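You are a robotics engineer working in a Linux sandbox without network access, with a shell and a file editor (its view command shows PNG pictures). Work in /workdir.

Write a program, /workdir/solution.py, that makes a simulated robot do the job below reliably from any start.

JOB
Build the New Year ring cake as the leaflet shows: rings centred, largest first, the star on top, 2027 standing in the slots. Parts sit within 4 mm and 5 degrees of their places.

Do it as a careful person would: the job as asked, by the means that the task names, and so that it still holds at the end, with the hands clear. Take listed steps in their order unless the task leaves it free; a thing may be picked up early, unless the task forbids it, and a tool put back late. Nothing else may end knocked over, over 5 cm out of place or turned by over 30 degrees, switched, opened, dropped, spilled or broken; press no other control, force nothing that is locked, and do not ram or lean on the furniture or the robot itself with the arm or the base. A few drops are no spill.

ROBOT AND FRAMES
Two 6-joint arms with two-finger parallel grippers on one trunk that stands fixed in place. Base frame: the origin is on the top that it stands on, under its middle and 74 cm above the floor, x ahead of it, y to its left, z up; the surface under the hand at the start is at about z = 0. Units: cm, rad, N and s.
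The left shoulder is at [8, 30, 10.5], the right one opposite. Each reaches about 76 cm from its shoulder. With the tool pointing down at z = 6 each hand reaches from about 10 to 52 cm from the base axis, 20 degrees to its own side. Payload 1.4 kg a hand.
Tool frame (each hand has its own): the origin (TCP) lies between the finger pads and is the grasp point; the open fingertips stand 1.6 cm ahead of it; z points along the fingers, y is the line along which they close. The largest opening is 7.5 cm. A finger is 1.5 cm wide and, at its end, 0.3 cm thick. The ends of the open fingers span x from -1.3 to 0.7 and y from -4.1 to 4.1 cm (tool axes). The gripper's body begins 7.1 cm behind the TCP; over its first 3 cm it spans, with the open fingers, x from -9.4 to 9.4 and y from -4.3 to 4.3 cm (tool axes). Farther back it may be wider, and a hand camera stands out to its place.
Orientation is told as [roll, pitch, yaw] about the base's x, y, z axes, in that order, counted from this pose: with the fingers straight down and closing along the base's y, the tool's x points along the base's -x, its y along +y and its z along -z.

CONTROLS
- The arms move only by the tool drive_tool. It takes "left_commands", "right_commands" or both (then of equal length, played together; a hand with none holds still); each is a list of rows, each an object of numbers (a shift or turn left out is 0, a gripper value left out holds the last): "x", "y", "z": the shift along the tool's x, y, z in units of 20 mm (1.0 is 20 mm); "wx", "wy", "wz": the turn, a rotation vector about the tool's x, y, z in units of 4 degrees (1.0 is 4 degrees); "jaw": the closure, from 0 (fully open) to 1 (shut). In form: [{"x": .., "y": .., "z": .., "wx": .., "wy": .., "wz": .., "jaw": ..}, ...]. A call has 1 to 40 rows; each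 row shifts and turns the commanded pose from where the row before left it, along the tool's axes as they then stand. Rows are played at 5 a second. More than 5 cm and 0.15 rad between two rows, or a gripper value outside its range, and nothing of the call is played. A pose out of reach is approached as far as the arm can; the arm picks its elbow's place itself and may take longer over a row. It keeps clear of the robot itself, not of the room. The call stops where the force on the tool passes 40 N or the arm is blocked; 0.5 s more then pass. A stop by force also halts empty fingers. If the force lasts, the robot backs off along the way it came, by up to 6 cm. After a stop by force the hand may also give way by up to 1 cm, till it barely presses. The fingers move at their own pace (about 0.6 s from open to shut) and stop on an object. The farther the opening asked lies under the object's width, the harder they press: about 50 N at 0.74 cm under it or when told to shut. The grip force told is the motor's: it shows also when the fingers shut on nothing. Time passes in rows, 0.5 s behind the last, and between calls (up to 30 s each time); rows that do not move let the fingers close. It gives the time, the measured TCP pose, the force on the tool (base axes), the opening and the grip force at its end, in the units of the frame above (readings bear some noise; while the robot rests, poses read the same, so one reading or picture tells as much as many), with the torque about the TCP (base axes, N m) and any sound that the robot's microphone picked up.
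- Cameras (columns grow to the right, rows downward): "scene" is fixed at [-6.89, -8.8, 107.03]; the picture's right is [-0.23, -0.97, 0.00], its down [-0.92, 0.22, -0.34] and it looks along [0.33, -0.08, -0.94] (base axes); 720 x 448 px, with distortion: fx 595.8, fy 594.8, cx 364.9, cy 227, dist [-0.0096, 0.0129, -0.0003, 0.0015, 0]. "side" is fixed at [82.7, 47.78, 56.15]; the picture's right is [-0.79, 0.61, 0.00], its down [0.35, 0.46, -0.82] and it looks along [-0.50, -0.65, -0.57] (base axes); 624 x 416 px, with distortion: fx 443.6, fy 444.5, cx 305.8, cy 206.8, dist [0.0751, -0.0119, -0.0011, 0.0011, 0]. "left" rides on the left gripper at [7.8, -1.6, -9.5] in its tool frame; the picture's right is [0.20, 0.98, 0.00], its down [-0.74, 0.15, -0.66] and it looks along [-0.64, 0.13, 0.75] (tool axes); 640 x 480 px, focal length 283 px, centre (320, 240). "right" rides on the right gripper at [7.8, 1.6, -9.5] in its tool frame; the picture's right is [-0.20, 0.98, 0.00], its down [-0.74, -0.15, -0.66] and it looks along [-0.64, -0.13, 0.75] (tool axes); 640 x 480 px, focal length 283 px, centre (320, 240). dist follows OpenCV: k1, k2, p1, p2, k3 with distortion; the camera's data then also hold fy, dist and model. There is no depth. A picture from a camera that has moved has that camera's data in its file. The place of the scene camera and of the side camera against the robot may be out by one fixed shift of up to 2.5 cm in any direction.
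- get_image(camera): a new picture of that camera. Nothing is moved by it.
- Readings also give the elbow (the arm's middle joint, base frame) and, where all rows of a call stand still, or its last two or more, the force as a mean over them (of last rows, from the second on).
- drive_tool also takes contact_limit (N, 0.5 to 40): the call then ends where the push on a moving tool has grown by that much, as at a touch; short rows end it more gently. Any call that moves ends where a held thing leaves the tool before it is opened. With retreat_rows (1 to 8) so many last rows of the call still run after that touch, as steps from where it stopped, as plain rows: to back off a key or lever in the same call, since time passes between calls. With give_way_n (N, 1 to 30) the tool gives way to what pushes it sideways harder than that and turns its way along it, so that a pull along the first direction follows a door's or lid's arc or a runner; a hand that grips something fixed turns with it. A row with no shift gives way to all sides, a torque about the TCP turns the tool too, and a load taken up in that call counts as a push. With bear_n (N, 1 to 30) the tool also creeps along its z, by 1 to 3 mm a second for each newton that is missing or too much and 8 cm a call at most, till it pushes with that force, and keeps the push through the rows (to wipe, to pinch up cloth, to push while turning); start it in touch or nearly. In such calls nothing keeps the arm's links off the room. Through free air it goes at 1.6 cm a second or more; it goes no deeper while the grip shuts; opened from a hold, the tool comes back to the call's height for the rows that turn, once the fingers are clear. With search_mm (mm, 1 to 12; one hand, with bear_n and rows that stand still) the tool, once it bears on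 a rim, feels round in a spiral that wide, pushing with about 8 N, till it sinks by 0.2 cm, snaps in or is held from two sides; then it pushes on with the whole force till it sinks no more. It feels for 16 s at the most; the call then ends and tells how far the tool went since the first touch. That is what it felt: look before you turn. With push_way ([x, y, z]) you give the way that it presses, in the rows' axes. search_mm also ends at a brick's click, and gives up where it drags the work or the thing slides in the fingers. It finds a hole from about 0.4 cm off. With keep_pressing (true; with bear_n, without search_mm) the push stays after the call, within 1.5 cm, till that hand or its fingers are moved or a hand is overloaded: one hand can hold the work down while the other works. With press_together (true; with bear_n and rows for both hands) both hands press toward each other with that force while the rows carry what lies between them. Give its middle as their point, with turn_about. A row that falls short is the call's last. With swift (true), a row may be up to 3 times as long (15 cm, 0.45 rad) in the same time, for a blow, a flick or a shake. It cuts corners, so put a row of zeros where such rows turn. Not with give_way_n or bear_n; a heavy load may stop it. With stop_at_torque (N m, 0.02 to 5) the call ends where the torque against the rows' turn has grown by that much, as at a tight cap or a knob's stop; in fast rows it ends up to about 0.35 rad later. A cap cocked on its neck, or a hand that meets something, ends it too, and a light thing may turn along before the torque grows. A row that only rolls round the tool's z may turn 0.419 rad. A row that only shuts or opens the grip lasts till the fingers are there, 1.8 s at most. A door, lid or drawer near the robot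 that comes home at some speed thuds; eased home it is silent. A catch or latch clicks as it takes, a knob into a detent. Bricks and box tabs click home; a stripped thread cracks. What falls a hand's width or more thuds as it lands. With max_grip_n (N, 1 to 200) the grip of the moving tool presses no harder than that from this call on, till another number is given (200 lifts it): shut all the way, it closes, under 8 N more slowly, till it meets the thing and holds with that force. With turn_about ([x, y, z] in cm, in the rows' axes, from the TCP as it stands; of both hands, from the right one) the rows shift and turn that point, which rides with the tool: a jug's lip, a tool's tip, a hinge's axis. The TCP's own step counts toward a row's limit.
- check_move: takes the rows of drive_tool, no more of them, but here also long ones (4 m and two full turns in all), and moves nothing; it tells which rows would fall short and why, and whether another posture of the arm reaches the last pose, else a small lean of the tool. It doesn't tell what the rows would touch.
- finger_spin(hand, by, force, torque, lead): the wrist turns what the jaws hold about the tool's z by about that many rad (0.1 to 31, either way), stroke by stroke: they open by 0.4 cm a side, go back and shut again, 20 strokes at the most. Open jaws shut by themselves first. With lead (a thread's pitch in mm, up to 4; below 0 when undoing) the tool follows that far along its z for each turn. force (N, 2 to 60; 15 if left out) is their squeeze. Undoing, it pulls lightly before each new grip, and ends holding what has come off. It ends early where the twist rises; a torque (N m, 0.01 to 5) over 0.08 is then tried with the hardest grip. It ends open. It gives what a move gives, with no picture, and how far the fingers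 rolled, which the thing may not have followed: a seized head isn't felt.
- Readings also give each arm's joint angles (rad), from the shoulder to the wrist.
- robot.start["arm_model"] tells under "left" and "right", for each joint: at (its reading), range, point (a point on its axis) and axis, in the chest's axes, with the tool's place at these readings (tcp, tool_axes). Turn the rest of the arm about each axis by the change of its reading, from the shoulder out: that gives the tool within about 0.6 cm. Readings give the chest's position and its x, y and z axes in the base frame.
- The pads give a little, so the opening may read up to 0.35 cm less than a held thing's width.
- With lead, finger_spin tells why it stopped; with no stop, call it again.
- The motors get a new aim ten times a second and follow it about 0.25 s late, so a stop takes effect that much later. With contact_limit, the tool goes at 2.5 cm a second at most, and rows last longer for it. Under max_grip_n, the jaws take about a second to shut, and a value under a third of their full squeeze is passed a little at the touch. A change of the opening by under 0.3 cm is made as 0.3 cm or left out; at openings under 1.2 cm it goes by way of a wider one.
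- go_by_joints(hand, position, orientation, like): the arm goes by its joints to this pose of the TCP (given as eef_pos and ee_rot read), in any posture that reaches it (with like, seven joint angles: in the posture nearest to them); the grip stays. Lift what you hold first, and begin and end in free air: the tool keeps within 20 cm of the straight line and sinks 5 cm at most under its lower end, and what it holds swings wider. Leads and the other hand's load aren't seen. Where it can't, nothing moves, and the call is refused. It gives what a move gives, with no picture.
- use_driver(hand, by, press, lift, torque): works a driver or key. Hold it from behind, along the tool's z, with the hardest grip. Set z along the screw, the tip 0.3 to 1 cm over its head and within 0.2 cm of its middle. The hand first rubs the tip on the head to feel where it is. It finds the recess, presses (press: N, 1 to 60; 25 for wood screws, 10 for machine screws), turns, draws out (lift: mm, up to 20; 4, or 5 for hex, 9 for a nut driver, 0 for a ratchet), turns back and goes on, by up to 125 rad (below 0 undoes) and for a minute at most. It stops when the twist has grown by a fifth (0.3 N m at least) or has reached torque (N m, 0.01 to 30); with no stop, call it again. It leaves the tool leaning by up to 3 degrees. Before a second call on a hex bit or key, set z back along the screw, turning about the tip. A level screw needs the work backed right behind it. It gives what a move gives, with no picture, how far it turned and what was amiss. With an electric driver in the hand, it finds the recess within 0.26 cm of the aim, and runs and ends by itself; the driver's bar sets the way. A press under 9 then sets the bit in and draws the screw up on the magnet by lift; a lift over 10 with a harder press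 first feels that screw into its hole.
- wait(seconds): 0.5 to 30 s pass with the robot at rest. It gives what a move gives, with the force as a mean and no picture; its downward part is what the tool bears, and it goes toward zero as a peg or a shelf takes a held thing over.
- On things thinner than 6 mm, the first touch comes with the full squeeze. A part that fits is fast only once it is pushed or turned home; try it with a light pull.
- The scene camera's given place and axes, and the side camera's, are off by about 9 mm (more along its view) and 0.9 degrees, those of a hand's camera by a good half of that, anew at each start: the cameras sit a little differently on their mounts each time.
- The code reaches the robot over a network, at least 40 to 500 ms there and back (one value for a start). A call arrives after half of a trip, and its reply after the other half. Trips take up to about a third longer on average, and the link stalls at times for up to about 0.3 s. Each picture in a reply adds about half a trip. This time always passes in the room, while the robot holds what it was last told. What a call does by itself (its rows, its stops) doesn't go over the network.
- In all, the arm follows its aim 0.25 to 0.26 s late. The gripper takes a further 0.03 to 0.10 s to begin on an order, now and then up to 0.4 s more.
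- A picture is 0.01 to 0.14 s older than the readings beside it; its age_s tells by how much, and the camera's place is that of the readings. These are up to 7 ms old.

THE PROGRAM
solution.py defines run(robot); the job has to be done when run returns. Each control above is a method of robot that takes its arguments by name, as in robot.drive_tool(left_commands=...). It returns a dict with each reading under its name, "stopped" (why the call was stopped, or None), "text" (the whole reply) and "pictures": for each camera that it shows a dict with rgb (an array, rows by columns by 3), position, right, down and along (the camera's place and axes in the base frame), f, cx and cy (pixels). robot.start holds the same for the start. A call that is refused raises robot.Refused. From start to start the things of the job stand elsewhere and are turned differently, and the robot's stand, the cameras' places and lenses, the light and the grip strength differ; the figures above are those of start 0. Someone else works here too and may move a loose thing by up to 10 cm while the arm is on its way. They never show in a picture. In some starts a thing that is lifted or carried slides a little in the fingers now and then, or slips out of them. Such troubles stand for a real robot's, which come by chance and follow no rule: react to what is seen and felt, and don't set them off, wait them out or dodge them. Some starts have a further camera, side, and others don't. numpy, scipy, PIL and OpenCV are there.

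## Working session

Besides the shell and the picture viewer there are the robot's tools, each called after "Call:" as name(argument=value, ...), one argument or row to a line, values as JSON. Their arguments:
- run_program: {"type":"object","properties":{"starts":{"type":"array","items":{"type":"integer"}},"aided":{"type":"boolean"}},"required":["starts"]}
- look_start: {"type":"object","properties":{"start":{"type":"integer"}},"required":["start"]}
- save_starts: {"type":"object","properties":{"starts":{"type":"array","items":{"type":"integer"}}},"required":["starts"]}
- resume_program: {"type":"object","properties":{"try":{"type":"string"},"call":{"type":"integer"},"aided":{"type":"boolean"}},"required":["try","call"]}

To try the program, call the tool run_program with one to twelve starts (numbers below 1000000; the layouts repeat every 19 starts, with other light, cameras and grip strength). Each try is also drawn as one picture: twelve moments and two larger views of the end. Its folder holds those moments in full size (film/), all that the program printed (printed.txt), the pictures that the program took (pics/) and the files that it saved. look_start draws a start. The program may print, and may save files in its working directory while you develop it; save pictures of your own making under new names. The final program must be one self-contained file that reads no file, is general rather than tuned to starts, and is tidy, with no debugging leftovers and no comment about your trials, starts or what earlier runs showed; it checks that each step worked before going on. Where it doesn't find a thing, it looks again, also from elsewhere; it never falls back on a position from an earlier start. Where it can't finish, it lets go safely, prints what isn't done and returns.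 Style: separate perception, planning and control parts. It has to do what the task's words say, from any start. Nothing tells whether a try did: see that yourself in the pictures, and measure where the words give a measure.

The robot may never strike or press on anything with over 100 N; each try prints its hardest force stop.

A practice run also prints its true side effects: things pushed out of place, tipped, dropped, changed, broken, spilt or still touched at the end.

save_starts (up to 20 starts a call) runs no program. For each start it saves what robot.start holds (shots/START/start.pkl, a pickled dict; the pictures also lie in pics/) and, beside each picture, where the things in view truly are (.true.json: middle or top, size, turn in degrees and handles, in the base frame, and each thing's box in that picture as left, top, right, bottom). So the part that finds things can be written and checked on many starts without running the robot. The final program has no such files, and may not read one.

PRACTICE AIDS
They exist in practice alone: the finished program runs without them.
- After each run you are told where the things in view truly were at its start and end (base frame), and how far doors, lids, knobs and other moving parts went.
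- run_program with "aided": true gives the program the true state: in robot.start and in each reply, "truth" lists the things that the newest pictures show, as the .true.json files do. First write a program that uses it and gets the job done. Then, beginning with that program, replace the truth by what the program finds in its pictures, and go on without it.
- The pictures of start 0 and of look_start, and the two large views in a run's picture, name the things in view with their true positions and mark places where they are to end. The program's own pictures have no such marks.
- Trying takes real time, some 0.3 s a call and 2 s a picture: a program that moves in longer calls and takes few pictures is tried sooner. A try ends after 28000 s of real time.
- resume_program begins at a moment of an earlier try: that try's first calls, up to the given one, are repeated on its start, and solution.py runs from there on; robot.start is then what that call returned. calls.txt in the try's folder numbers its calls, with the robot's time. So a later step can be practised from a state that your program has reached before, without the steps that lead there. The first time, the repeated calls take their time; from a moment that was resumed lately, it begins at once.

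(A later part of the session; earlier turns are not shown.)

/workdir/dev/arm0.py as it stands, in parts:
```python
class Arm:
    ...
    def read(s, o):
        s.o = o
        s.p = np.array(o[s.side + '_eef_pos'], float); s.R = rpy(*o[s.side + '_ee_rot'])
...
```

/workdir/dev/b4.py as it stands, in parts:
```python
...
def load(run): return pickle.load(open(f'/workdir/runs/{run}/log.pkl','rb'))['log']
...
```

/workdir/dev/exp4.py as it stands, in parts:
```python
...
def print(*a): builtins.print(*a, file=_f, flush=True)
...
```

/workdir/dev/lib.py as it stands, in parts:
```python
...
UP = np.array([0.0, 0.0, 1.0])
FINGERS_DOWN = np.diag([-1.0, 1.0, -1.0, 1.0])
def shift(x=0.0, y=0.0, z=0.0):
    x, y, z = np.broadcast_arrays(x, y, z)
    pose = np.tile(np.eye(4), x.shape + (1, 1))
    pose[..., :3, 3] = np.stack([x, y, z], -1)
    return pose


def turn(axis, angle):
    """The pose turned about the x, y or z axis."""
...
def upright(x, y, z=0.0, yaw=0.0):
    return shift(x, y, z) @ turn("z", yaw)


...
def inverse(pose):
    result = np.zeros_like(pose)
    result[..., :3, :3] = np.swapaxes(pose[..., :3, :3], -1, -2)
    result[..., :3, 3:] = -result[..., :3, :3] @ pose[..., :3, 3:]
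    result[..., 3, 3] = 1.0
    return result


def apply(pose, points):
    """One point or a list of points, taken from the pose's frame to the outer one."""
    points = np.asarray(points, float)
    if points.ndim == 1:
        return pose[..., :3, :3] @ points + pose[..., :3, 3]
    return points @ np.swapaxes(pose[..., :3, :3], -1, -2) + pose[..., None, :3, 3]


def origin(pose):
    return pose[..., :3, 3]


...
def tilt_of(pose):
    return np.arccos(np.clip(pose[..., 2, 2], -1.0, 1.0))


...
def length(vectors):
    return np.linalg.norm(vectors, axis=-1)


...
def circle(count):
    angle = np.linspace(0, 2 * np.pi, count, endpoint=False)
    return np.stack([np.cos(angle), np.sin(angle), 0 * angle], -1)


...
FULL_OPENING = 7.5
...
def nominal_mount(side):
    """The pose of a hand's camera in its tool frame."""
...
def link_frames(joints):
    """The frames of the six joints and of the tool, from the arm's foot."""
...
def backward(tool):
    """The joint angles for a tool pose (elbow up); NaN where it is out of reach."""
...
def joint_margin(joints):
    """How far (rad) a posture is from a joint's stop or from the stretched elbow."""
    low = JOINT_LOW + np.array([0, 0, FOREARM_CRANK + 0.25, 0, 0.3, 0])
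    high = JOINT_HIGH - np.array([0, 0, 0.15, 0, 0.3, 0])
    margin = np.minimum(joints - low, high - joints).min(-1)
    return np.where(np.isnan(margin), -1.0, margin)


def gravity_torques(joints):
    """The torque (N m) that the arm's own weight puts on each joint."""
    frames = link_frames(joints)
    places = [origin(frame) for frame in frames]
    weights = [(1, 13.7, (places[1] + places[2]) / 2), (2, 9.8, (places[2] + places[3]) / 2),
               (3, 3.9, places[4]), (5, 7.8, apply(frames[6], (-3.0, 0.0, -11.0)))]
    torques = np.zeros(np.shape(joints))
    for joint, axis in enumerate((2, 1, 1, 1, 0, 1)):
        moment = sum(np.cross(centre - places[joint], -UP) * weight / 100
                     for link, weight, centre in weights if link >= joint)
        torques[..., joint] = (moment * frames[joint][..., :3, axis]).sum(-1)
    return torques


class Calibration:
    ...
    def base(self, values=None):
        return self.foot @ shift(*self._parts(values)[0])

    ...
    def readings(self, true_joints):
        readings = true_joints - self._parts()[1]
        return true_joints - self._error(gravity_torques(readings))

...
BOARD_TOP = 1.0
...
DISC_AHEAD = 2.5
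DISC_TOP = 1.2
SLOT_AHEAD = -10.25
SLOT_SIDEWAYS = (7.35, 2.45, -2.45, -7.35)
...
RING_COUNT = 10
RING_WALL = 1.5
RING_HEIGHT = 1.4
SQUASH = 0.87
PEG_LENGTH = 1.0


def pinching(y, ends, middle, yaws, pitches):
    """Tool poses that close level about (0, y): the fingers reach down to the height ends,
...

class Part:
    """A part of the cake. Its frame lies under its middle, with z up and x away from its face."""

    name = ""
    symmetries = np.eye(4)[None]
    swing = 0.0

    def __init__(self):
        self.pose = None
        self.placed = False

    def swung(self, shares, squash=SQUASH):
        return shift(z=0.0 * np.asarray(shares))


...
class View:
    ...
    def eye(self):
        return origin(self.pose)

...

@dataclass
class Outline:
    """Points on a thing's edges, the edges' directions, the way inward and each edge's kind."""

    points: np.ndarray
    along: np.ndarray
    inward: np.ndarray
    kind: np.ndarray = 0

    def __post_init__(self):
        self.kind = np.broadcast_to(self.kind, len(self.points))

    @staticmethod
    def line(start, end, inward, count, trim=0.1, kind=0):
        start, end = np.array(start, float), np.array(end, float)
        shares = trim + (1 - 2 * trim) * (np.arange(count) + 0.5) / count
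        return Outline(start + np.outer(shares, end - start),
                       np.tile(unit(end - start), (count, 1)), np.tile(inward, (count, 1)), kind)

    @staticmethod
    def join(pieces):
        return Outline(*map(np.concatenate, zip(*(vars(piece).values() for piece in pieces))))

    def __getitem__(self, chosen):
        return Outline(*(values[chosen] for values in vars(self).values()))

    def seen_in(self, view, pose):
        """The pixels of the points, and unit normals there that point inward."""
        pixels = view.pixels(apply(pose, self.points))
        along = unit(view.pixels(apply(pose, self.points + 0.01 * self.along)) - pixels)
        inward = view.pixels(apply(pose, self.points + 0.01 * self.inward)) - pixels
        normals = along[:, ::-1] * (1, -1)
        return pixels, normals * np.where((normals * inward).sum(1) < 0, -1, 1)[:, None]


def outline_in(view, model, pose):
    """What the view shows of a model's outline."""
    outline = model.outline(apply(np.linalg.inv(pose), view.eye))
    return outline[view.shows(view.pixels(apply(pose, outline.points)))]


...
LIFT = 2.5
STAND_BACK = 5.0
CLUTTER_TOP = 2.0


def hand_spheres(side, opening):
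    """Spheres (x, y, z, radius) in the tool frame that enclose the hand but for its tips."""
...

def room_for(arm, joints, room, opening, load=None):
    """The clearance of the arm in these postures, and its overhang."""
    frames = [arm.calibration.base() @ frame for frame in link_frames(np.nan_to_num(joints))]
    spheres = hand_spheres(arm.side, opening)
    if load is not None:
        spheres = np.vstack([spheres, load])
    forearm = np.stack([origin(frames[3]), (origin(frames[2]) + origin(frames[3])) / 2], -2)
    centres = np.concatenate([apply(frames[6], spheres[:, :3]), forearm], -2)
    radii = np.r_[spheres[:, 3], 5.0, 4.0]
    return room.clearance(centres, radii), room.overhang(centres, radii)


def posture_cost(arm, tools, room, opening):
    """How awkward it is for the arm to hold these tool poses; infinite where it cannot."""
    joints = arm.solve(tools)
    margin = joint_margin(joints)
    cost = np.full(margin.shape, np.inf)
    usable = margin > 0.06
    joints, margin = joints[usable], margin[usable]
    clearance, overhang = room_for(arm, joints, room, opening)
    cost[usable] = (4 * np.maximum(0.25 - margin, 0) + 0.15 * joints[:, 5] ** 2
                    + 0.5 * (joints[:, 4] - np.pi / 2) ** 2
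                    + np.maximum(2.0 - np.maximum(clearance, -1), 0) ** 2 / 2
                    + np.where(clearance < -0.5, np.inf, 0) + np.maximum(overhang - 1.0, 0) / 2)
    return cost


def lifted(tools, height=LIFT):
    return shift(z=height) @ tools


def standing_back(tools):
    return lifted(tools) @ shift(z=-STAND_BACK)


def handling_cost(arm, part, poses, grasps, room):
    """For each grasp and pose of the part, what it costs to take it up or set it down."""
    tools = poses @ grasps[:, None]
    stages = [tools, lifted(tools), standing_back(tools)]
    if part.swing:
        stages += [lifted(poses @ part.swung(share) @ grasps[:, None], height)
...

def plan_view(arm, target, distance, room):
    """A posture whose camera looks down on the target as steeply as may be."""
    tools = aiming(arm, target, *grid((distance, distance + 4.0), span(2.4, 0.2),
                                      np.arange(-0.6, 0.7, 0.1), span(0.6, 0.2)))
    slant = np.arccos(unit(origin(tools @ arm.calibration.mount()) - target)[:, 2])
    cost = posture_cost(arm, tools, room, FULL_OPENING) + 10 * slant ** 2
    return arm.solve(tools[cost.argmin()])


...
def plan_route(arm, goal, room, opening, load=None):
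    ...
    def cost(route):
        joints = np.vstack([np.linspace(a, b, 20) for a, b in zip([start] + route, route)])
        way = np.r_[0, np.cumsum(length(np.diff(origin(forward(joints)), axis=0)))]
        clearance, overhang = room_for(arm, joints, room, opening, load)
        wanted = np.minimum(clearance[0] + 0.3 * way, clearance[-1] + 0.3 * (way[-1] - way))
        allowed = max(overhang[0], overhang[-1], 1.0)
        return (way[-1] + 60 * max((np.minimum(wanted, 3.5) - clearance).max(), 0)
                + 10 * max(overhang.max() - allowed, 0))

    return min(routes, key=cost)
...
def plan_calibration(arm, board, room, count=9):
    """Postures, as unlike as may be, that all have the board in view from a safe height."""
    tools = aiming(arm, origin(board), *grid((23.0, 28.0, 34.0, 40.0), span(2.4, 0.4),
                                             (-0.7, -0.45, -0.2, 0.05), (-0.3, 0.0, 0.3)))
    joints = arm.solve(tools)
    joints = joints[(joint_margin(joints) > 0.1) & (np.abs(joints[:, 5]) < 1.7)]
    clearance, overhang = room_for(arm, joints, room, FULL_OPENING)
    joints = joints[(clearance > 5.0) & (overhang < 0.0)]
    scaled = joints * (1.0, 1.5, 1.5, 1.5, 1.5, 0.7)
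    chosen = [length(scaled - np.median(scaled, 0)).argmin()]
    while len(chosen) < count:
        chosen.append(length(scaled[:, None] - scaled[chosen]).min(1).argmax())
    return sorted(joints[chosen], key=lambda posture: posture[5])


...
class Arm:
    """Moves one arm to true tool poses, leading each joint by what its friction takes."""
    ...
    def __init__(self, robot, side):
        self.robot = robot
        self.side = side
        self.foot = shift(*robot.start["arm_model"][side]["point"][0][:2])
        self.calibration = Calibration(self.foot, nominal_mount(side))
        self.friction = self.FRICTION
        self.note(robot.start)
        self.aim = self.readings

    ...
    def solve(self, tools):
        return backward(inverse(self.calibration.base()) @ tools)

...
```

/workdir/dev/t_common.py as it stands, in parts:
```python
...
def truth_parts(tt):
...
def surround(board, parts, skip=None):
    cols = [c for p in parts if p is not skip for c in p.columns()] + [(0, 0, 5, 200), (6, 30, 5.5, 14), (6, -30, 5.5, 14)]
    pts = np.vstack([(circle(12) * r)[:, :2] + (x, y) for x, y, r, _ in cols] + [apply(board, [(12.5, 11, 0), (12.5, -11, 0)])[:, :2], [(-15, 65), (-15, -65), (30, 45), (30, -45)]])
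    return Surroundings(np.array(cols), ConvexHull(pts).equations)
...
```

View /workdir/shots/14/pics/000_side.png

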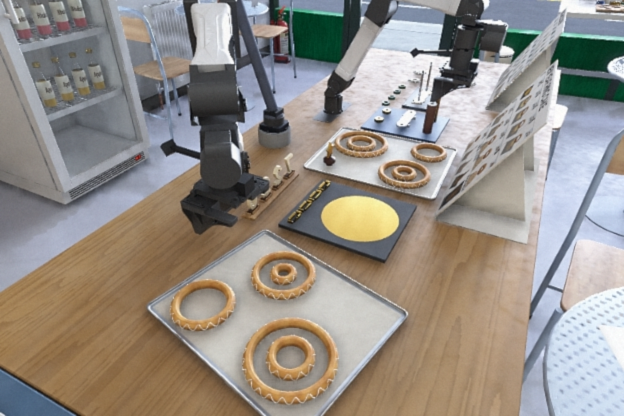

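```bash
cd /workdir/dev; cat > c2.py <<'EOF'
from lib import *
import re,glob
np.set_printoptions(precision=2, suppress=True, linewidth=200)
P=[];tags=[]
for line in open(glob.glob('../runs/022*/trace.txt')[0]):
    z,yaw=map(float,line.split()[:2])
    for pitch,m in zip((-.9,-.6,-.3,0,.3,.6,.9),re.findall(r"(\d+) (t's body|houlder\)) ([\d.]+)/([\d.]+)",line)):
        if m[1]=="t's body": P.append(upright(float(m[2]),0,z,yaw)@turn('y',pitch)@FINGERS_DOWN); tags.append((z,yaw,pitch,float(m[2])))
P=np.array(P); J=backward(P); F=link_frames(J)
def clear(x,detail=False):
    Rs,a,Ru,w,x0,x1,zr,rc,dc,rw,xw=x
    cam=apply(nominal_mount('right'),(0,0,-dc))
    S=np.array([(xx,s*w,zr,1.7) for xx in (x0,(x0+x1)/2,x1) for s in (-1,0,1)]+[(*cam,rc),(3.5,0,-10.5,rw),(xw,0,-12,4.0),(-4.4,0,-17,4.5)])
    C=apply(F[6],S[:,:3]); L=apply(inverse(F[1])[:,None],C[:,:,None])[:,:,0]
    d1=np.hypot(np.hypot(L[...,0],L[...,2]),np.maximum(np.abs(L[...,1])-a,0))-Rs
    d2=np.hypot(np.hypot(L[...,0],L[...,1]),np.minimum(L[...,2],0))-Ru
    d=np.minimum(d1,d2)-S[:,3]
    return (d.min(1),d.argmin(1),(d1-S[:,3]).min(1)>(d2-S[:,3]).min(1)) if detail else d.min(1)
x0=np.array([4,1.5,3.5,4.9,-7.8,-1,-7.2,2.5,1.2,2.8,-4.4]); best=None
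rs=np.random.default_rng(0)
for k in range(30):
    r=least_squares(lambda x:np.r_[clear(x),.15*(x-x0)],x0+rs.normal(size=11)*.7)
    if best is None or r.cost<best.cost: best=r
print(best.x, best.cost); d,i,u=clear(best.x,True); print(np.std(d), np.abs(d).max())
print([(t,round(float(a),1),int(b),int(c)) for t,a,b,c in zip(tags,d,i,u) if abs(a)>.4])
EOF
python3 c2.py
```

```text
[ 6.39 -0.53  4.17  3.42 -7.8  -0.86 -5.52  0.71  0.9   1.72 -1.25] 3.0188878419233203
0.2896476442089732 0.7752250343758857
[((5.5, 0.0, -0.3, 18.9), -0.4, 9, 0), ((5.5, 0.4, -0.3, 18.0), -0.6, 9, 0), ((5.5, 0.8, -0.9, 16.7), 0.6, 11, 0), ((5.5, 0.8, 0.3, 10.7), 0.7, 8, 0), ((9.0, 0.0, -0.9, 22.2), 0.5, 9, 0), ((9.0, 0.8, -0.6, 11.7), -0.8, 8, 0), ((9.0, 0.8, 0.3, 9.8), 0.7, 8, 0), ((9.0, 1.57, 0.9, 12.2), 0.5, 8, 0)]
```

```bash
cd /workdir; python3 - <<'EOF'
import re
s=open('src/30_parts.py').read()
head=s[:s.index('class Part:')]
body='''@dataclass
class Grip:
    """A way to hold a part: tool poses in its frame, and the width between the fingers."""

    poses: np.ndarray
    width: float
    opening: float
    cost: float = 0.0


class Part:
    """A part of the cake. Its frame lies under its middle, with z up and x away from its face."""

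    name = ""
    symmetries = np.eye(4)[None]
    spheres = np.zeros((0, 4))
    squeeze = 12.0
    swing = 0.0

    def __init__(self):
        self.pose = None

    def swung(self, shares, squash=SQUASH):
        return shift(z=0.0 * np.asarray(shares))

    def columns(self):
        return [(x, y, radius, z + radius) for (x, y, z), radius
                in zip(apply(self.pose, self.spheres[:, :3]), self.spheres[:, 3])]


class Ring(Part):
    """A soft ring. It bears so little squeeze that a large one, held by its wall, would sag
    out of the fingers; so that is swung up about its far side and carried hanging."""

    symmetries = turn("z", np.linspace(-np.pi, np.pi, 24, endpoint=False))

    def __init__(self, level):
        super().__init__()
        self.level = level
        self.radius = 8.0 - 0.6 * level
        self.middle = self.radius - RING_WALL / 2
        self.waves = 26 - 2 * level
        self.name = f"the {2 * self.radius:.1f} cm ring"
        self.by_wall = 2 * self.radius > FULL_OPENING - 1.0
        self.lever = self.middle if self.by_wall else 0.0
        self.squeeze = float(np.clip(2.2 * self.lever, 8.0, 10.0)) if self.by_wall else 3.0
        self.swing = np.arccos(LEVEL_LEVER ** 2 / max(self.lever, LEVEL_LEVER) ** 2)
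        self.spheres = np.c_[circle(12) * self.middle + 0.7 * UP, np.full(12, 0.8)]

    def goal(self, board):
        return board @ shift(DISC_AHEAD, 0, DISC_TOP + self.level * RING_HEIGHT)

    def grips(self):
        poses = pinching(-self.lever, 0.15, 0.6, (0.0, np.pi), np.arange(-0.7, 0.25, 0.1))
        return [Grip(poses, RING_WALL, 3.0) if self.by_wall
                else Grip(poses, 2 * self.radius, FULL_OPENING)]

    def far_side(self, squash):
        return (self.middle + self.lever) * squash - self.lever

    def swung(self, shares, squash=SQUASH):
        pivot = shift(0, self.far_side(squash) + 0.4, 0.15)
        return pivot @ turn("x", -self.swing * np.asarray(shares)) @ inverse(pivot)

    def columns(self):
        x, y, z = origin(self.pose)
        return [(x, y, self.radius, z + RING_HEIGHT + self.radius * np.sin(tilt_of(self.pose)))]


class Star(Part):
    name = "the star"
    symmetries = turn("z", np.array([0.0, np.pi]))
    spheres = np.array([(0, 0, 0.9, 0.9), (0, 0, 1.7, 1.5), (0, 0, 4.6, 2.3)])

    def goal(self, board):
        return board @ shift(DISC_AHEAD, 0, DISC_TOP + RING_COUNT * RING_HEIGHT - PEG_LENGTH)

    def grips(self):
        return [Grip(pinching(0, 4.3, 5.3, (0.0,), np.arange(-1.0, 0.65, 0.1)), 4.4, 6.4),
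                Grip(pinching(0, 3.6, 4.7, SIDEWAYS, np.arange(-0.8, 0.65, 0.1)), 0.7, 3.0, 1.0)]


class Figure(Part):
    spheres = np.array([(0, y, z, 0.6) for y in (-1.15, 0, 1.15) for z in (0.6, 3.0, 5.2)])
    # For each digit, the height of its widest place, the middle of that and the width.
    WIDEST = {"0": (3.7, 0.0, 3.36), "2": (4.35, 0.08, 3.13), "7": (5.4, 0.0, 3.38)}

    def __init__(self, digit, slot):
        super().__init__()
        self.digit = digit
        self.slot = slot
        self.name = f"the figure {digit} for slot {slot + 1}"

    def goal(self, board):
        return board @ shift(SLOT_AHEAD, SLOT_SIDEWAYS[self.slot], BOARD_TOP)

    def grips(self):
        height, middle, width = self.WIDEST[self.digit]
        pitches = np.arange(-0.8, 0.65, 0.1)
        return [Grip(pinching(middle, height - 0.9, height, (0.0, np.pi), pitches), width,
                     width + 1.3),
                Grip(pinching(0, 4.3, 5.4, SIDEWAYS, pitches), 0.8, 2.6)]


'''
head=head.replace('SQUASH = 0.87\n','SQUASH = 0.88\nLEVEL_LEVER = 3.8\n').replace('PEG_LENGTH = 1.0\n','PEG_LENGTH = 1.0\nSIDEWAYS = (-np.pi / 2, np.pi / 2)\n')
open('src/30_parts.py','w').write(head+body)

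s=open('src/20_arm_model.py').read()
s=s.replace('''def gravity_torques''','''def self_clearance(joints):
    """How far the hand is from where the robot would stop it for the arm's own shoulder."""
    frames = link_frames(joints)
    spheres = np.array([(x, y, -5.5, 1.7) for x in (-7.8, -4.3, -0.9) for y in (-3.4, 0.0, 3.4)]
                       + [(8.4, y, -10.1, 0.7) for y in (-1.7, 1.7)]
                       + [(3.5, 0, -10.5, 1.7), (-1.3, 0, -12.0, 4.0), (-4.4, 0, -17.0, 4.5)])
    centres = apply(inverse(frames[1]) @ frames[6], spheres[:, :3])
    upper_arm = np.hypot(length(centres[..., :2]), np.minimum(centres[..., 2], 0)) - 4.2
    return (np.minimum(length(centres) - 6.4, upper_arm) - spheres[:, 3]).min(-1)


def gravity_torques''',1)
open('src/20_arm_model.py','w').write(s)

s=open('src/60_plan.py').read()
a=s.index('def room_for'); b=s.index('def plan_view')
s=s[:a]+'''def room_for(arm, joints, room, opening, load=None):
    """The clearance of the arm in these postures, and its overhang."""
    frames = [arm.calibration.base() @ frame for frame in link_frames(np.nan_to_num(joints))]
    spheres = hand_spheres(arm.side, opening)
    if load is not None:
        spheres = np.vstack([spheres, load])
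    forearm = np.stack([origin(frames[3]), (origin(frames[2]) + origin(frames[3])) / 2], -2)
    centres = np.concatenate([apply(frames[6], spheres[:, :3]), forearm], -2)
    radii = np.r_[spheres[:, 3], 5.0, 4.0]
    return room.clearance(centres, radii), room.overhang(centres, radii)


def own_clearance(arm, joints):
    return self_clearance(arm.calibration.readings(np.nan_to_num(joints))) - 0.7


def posture_cost(arm, tools, room, opening):
    """How awkward it is for the arm to hold these tool poses; infinite where it cannot."""
    joints = arm.solve(tools)
    margin = joint_margin(joints)
    cost = np.full(margin.shape, np.inf)
    usable = margin > 0.06
    joints, margin = joints[usable], margin[usable]
    clearance, overhang = room_for(arm, joints, room, opening)
    own = own_clearance(arm, joints)
    cost[usable] = (4 * np.maximum(0.25 - margin, 0) + 0.15 * joints[:, 5] ** 2
                    + 0.5 * (joints[:, 4] - np.pi / 2) ** 2
                    + np.maximum(2.0 - clearance, 0) ** 2 / 2 + np.maximum(1.0 - own, 0)
                    + np.maximum(overhang - 1.0, 0) / 2
                    + np.where((clearance < -0.3) | (own < 0), np.inf, 0))
    return cost


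def lifted(tools, height=LIFT):
    return shift(z=height) @ tools


def standing_back(tools):
    return lifted(tools) @ shift(z=-STAND_BACK)


def handling_cost(arm, part, poses, grip, room):
    """For each way to hold the part and each pose of it, the cost to take it or set it down."""
    tools = poses @ grip.poses[:, None]
    stages = [(tools, grip.opening), (tools, grip.width), (lifted(tools), grip.opening),
              (standing_back(tools), grip.opening)]
    if part.swing:
        stages += [(lifted(poses @ part.swung(share) @ grip.poses[:, None], height), grip.width)
                   for share, height in ((0.5, 0.0), (1.0, LIFT))]
    cost = np.max([posture_cost(arm, stage, room, opening) for stage, opening in stages], 0)
    return cost + 4 * tilt_of(tools @ FINGERS_DOWN) ** 2


@dataclass
class Transfer:
    """How an arm takes a part: the tool's pose on it, and the part's pose at both ends."""

    arm: "Arm"
    grip: Grip
    grasp: np.ndarray
    start: np.ndarray
    goal: np.ndarray
    cost: float


def plan_transfer(arms, part, goals, room, extra=0.0):
    """The cheapest way to bring the part to one of the goals, each with its extra cost."""
    plans = []
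    starts = part.pose @ part.symmetries
    for arm, grip in itertools.product(arms, part.grips()):
        take, put = (handling_cost(arm, part, poses, grip, room) for poses in (starts, goals))
        rolls = [np.nan_to_num(arm.solve(poses @ grip.poses[:, None]))[..., 5]
                 for poses in (starts, goals)]
        cost = (take[:, :, None] + (put + extra)[:, None] + grip.cost + arm.start_up_cost
                + part.swing * (rolls[0][:, :, None] - rolls[1][:, None]) ** 2)
        grasp, start, goal = np.unravel_index(cost.argmin(), cost.shape)
        plans.append(Transfer(arm, grip, grip.poses[grasp], starts[start], goals[goal], cost.min()))
    return min(plans, key=lambda plan: plan.cost)


def plan_move(arms, part, goal, room, free_spots):
    """The next transfer: to the goal, or to a free spot from which another grasp leads there."""
    goals = goal @ part.symmetries
    direct = plan_transfer(arms, part, goals, room)
    if direct.cost < REGRASP_COST or not len(free_spots):
        return direct
    stops = (shift(*np.transpose(free_spots))[:, None] @ Ring.symmetries[::2]).reshape(-1, 4, 4)
    onward = np.min([(handling_cost(arm, part, stops, grip, room) + grip.cost + arm.start_up_cost
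                      + handling_cost(arm, part, goals, grip, room).min(1, keepdims=True)).min(0)
                     for arm, grip in itertools.product(arms, part.grips())], 0)
    staged = plan_transfer(arms, part, stops, room, onward + REGRASP_COST)
    return min(direct, staged, key=lambda plan: plan.cost)


'''+s[b:]
s=s.replace('CLUTTER_TOP = 2.0\n','CLUTTER_TOP = 2.0\nREGRASP_COST = 8.0\n')
s=s.replace('''        return (way[-1] + 60 * max((np.minimum(wanted, 3.5) - clearance).max(), 0)
''','''        return (way[-1] + 60 * max((np.minimum(wanted, 3.5) - clearance).max(), 0)
                + 100 * max(-own_clearance(arm, joints).min(), 0)
''')
s=s.replace("joints = joints[(clearance > 5.0) & (overhang < 0.0)]","joints = joints[(clearance > 5.0) & (overhang < 0.0) & (own_clearance(arm, joints) > 2.0)]")
open('src/60_plan.py','w').write(s)
s=open('src/70_arm.py').read()
s=s.replace("        self.friction = self.FRICTION\n","        self.friction = self.FRICTION\n        self.start_up_cost = 2.0\n")
open('src/70_arm.py','w').write(s)
s=open('dev/t_common.py').read()
s=s.replace("[(0, 0, 5, 200), (6, 30, 5.5, 14), (6, -30, 5.5, 14)]","[(0, 0, 5, 200)]")
open('dev/t_common.py','w').write(s)
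EOF
cat > dev/b2.py <<'EOF'
from lib import *
exec(open('t_common.py').read())
import time,json,glob,sys
def truth(s):
    T={}
    for f in glob.glob(f'../shots/{s}/pics/*.true.json'):
        for t in json.load(open(f))['things']: T[(t['name'],tuple(t['centre']),tuple(t['size']))]=t
    return list(T.values())
class Rb: pass
if __name__=='__main__':
  for s in map(int,sys.argv[1:]) if sys.argv[1:] else range(19):
    r=Rb();r.start=pickle.load(open(f'../shots/{s}/start.pkl','rb'))
    try: board,parts=truth_parts(truth(s))
    except Exception as e: print(s,'missing');continue
    A=[Arm(r,'right'),Arm(r,'left')];out=[];t0=time.time(); A[0].start_up_cost=0
    spots=[origin(p.pose) for p in parts[:6]]
    for p in parts:
      for k in range(2):
        t=plan_move(A,p,p.goal(board),surround(board,parts,p),spots if not isinstance(p,Ring) else [])
        t.arm.start_up_cost=0
        pit=np.arctan2(t.grasp[2,0],-t.grasp[2,2])
        out.append('%s%.0f%s%+d'%(t.arm.side[0] if t.arm.side=='left' else '',t.cost,'/' if isinstance(p,Ring) else 'F' if t.grip.width<1 else 'E',round(10*pit)))
        p.pose=t.goal
        if length(origin(t.goal)-origin(p.goal(board)))<.1: break
        out[-1]+='>'
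    print('%2d %2.0fs'%(s,time.time()-t0),' '.join(out))
EOF
dev/build.sh; cd dev; python3 b2.py
```

```text
 0  4s 3/-4 5/-5 3/-4 2/-2 3/-3 inf/-7 2/-3 9/-3 2/-4 4/-4 3E-5 1E-1 l9F-8 1F+0 1E-1
 1  4s 3/-4 6/-4 2/-3 2/-2 2/-3 5/-6 2/-3 10/-3 2/-4 5/-4 13F-3> 3E-5 1F-2 l9F-8 1F-1 1F-1
 2  3s inf/-7 5/-4 l4/-3 3/-4 3/-4 l7/-4 l2/-3 9/-4 l3/-4 3/-5 l15F-1> l5E-7 l1F-2 l0F-2 l0F-2 l1F-2
 3  2s 4/-5 5/-4 3/-4 2/-2 4/-3 inf/-7 2/-3 10/-3 2/-4 5/-5 3E-5 1F-1 2F+1 l9F-7 1E-1
 4  3s 4/-5 6/-5 3/-4 2/-2 2/-2 inf/-7 2/-3 11/-4 2/-4 6/-5 3E-5 1F-2 l9F-8 1F-1 1F-1
 5  2s 3/-4 5/-3 3/-4 2/-2 2/-2 inf/-7 2/-3 10/-3 2/-4 4/-4 3E-5 1E-1 2F+0 1F+0 1E-1
 6  5s 2/-3 6/-5 2/-2 2/-1 2/-2 6/-5 2/-3 11/-4 2/-3 8/-4 11E-2> 2E-5 1F-1 infE-8 infE-8 1E-1
 7  2s 4/-4 6/-5 3/-4 2/-2 2/-3 inf/-7 2/-3 11/-5 2/-4 6/-5 3E-5 1F-1 2F+1 l9F-7 1E-1
 8  4s 3/-4 5/-3 2/-3 2/-2 3/-3 inf/-7 2/-3 9/-3 2/-4 4/-5 12F-1> 3E-5 1E-1 l9F-8 1F+0 1F-1
 9  2s 4/-5 6/-5 3/-4 2/-2 4/-4 inf/-7 2/-3 10/-4 2/-4 6/-5 3E-5 1F-2 l9F-8 1F-1 1F-1
10  5s 2/-2 6/-4 2/-2 2/-1 4/-3 5/-5 2/-3 11/-4 2/-3 7/-4 12E-2> 2E-5 1F-1 infE-8 l18F-7> 2F-2 1E-1
11  3s inf/-7 5/-5 l4/-3 3/-4 4/-4 l8/-4 l2/-3 7/-5 l3/-4 l3/-5 l14E+0> l5E-7 l1F-2 1F-3 1F-2 1F-3
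12  3s 3/-4 6/-5 3/-4 2/-2 2/-2 inf/-7 2/-3 10/-4 3/-4 6/-4 3E-5 1E-1 l9F-8 1F+0 1F-1
13  2s 3/-4 6/-5 3/-4 2/-2 2/-2 inf/-7 2/-3 11/-4 2/-4 7/-5 3E-5 1E-1 l7F-7 2F-1 1F-1
14  5s 3/-3 6/-4 2/-3 2/-1 2/-2 6/-6 2/-3 10/-3 2/-4 6/-4 11E-2> 2E-5 l4F-5 infE-8 l16F-7> 2F-2 1E-1
15  5s 2/-3 5/-2 2/-2 2/-1 3/-3 5/-5 2/-3 9/-3 2/-3 4/-4 12E-2> 2E-5 l4F-5 infE-8 l16F-7> 2F-2 1E-1
16  2s 3/-4 5/-4 3/-4 2/-2 4/-3 inf/-7 2/-3 10/-4 2/-4 5/-5 3E-5 1E-1 1F+0 1F+0 1E-1
17  3s 3/-4 6/-4 2/-2 2/-2 2/-3 4/-6 2/-3 10/-4 2/-4 5/-4 13F-3> 3E-5 1E-1 2F+0 1F+0 1E-1
18  2s 3/-4 6/-5 3/-4 2/-2 2/-3 inf/-7 2/-3 11/-4 2/-4 6/-5 3E-5 1E+0 2F+1 2F+1 1E-2
```

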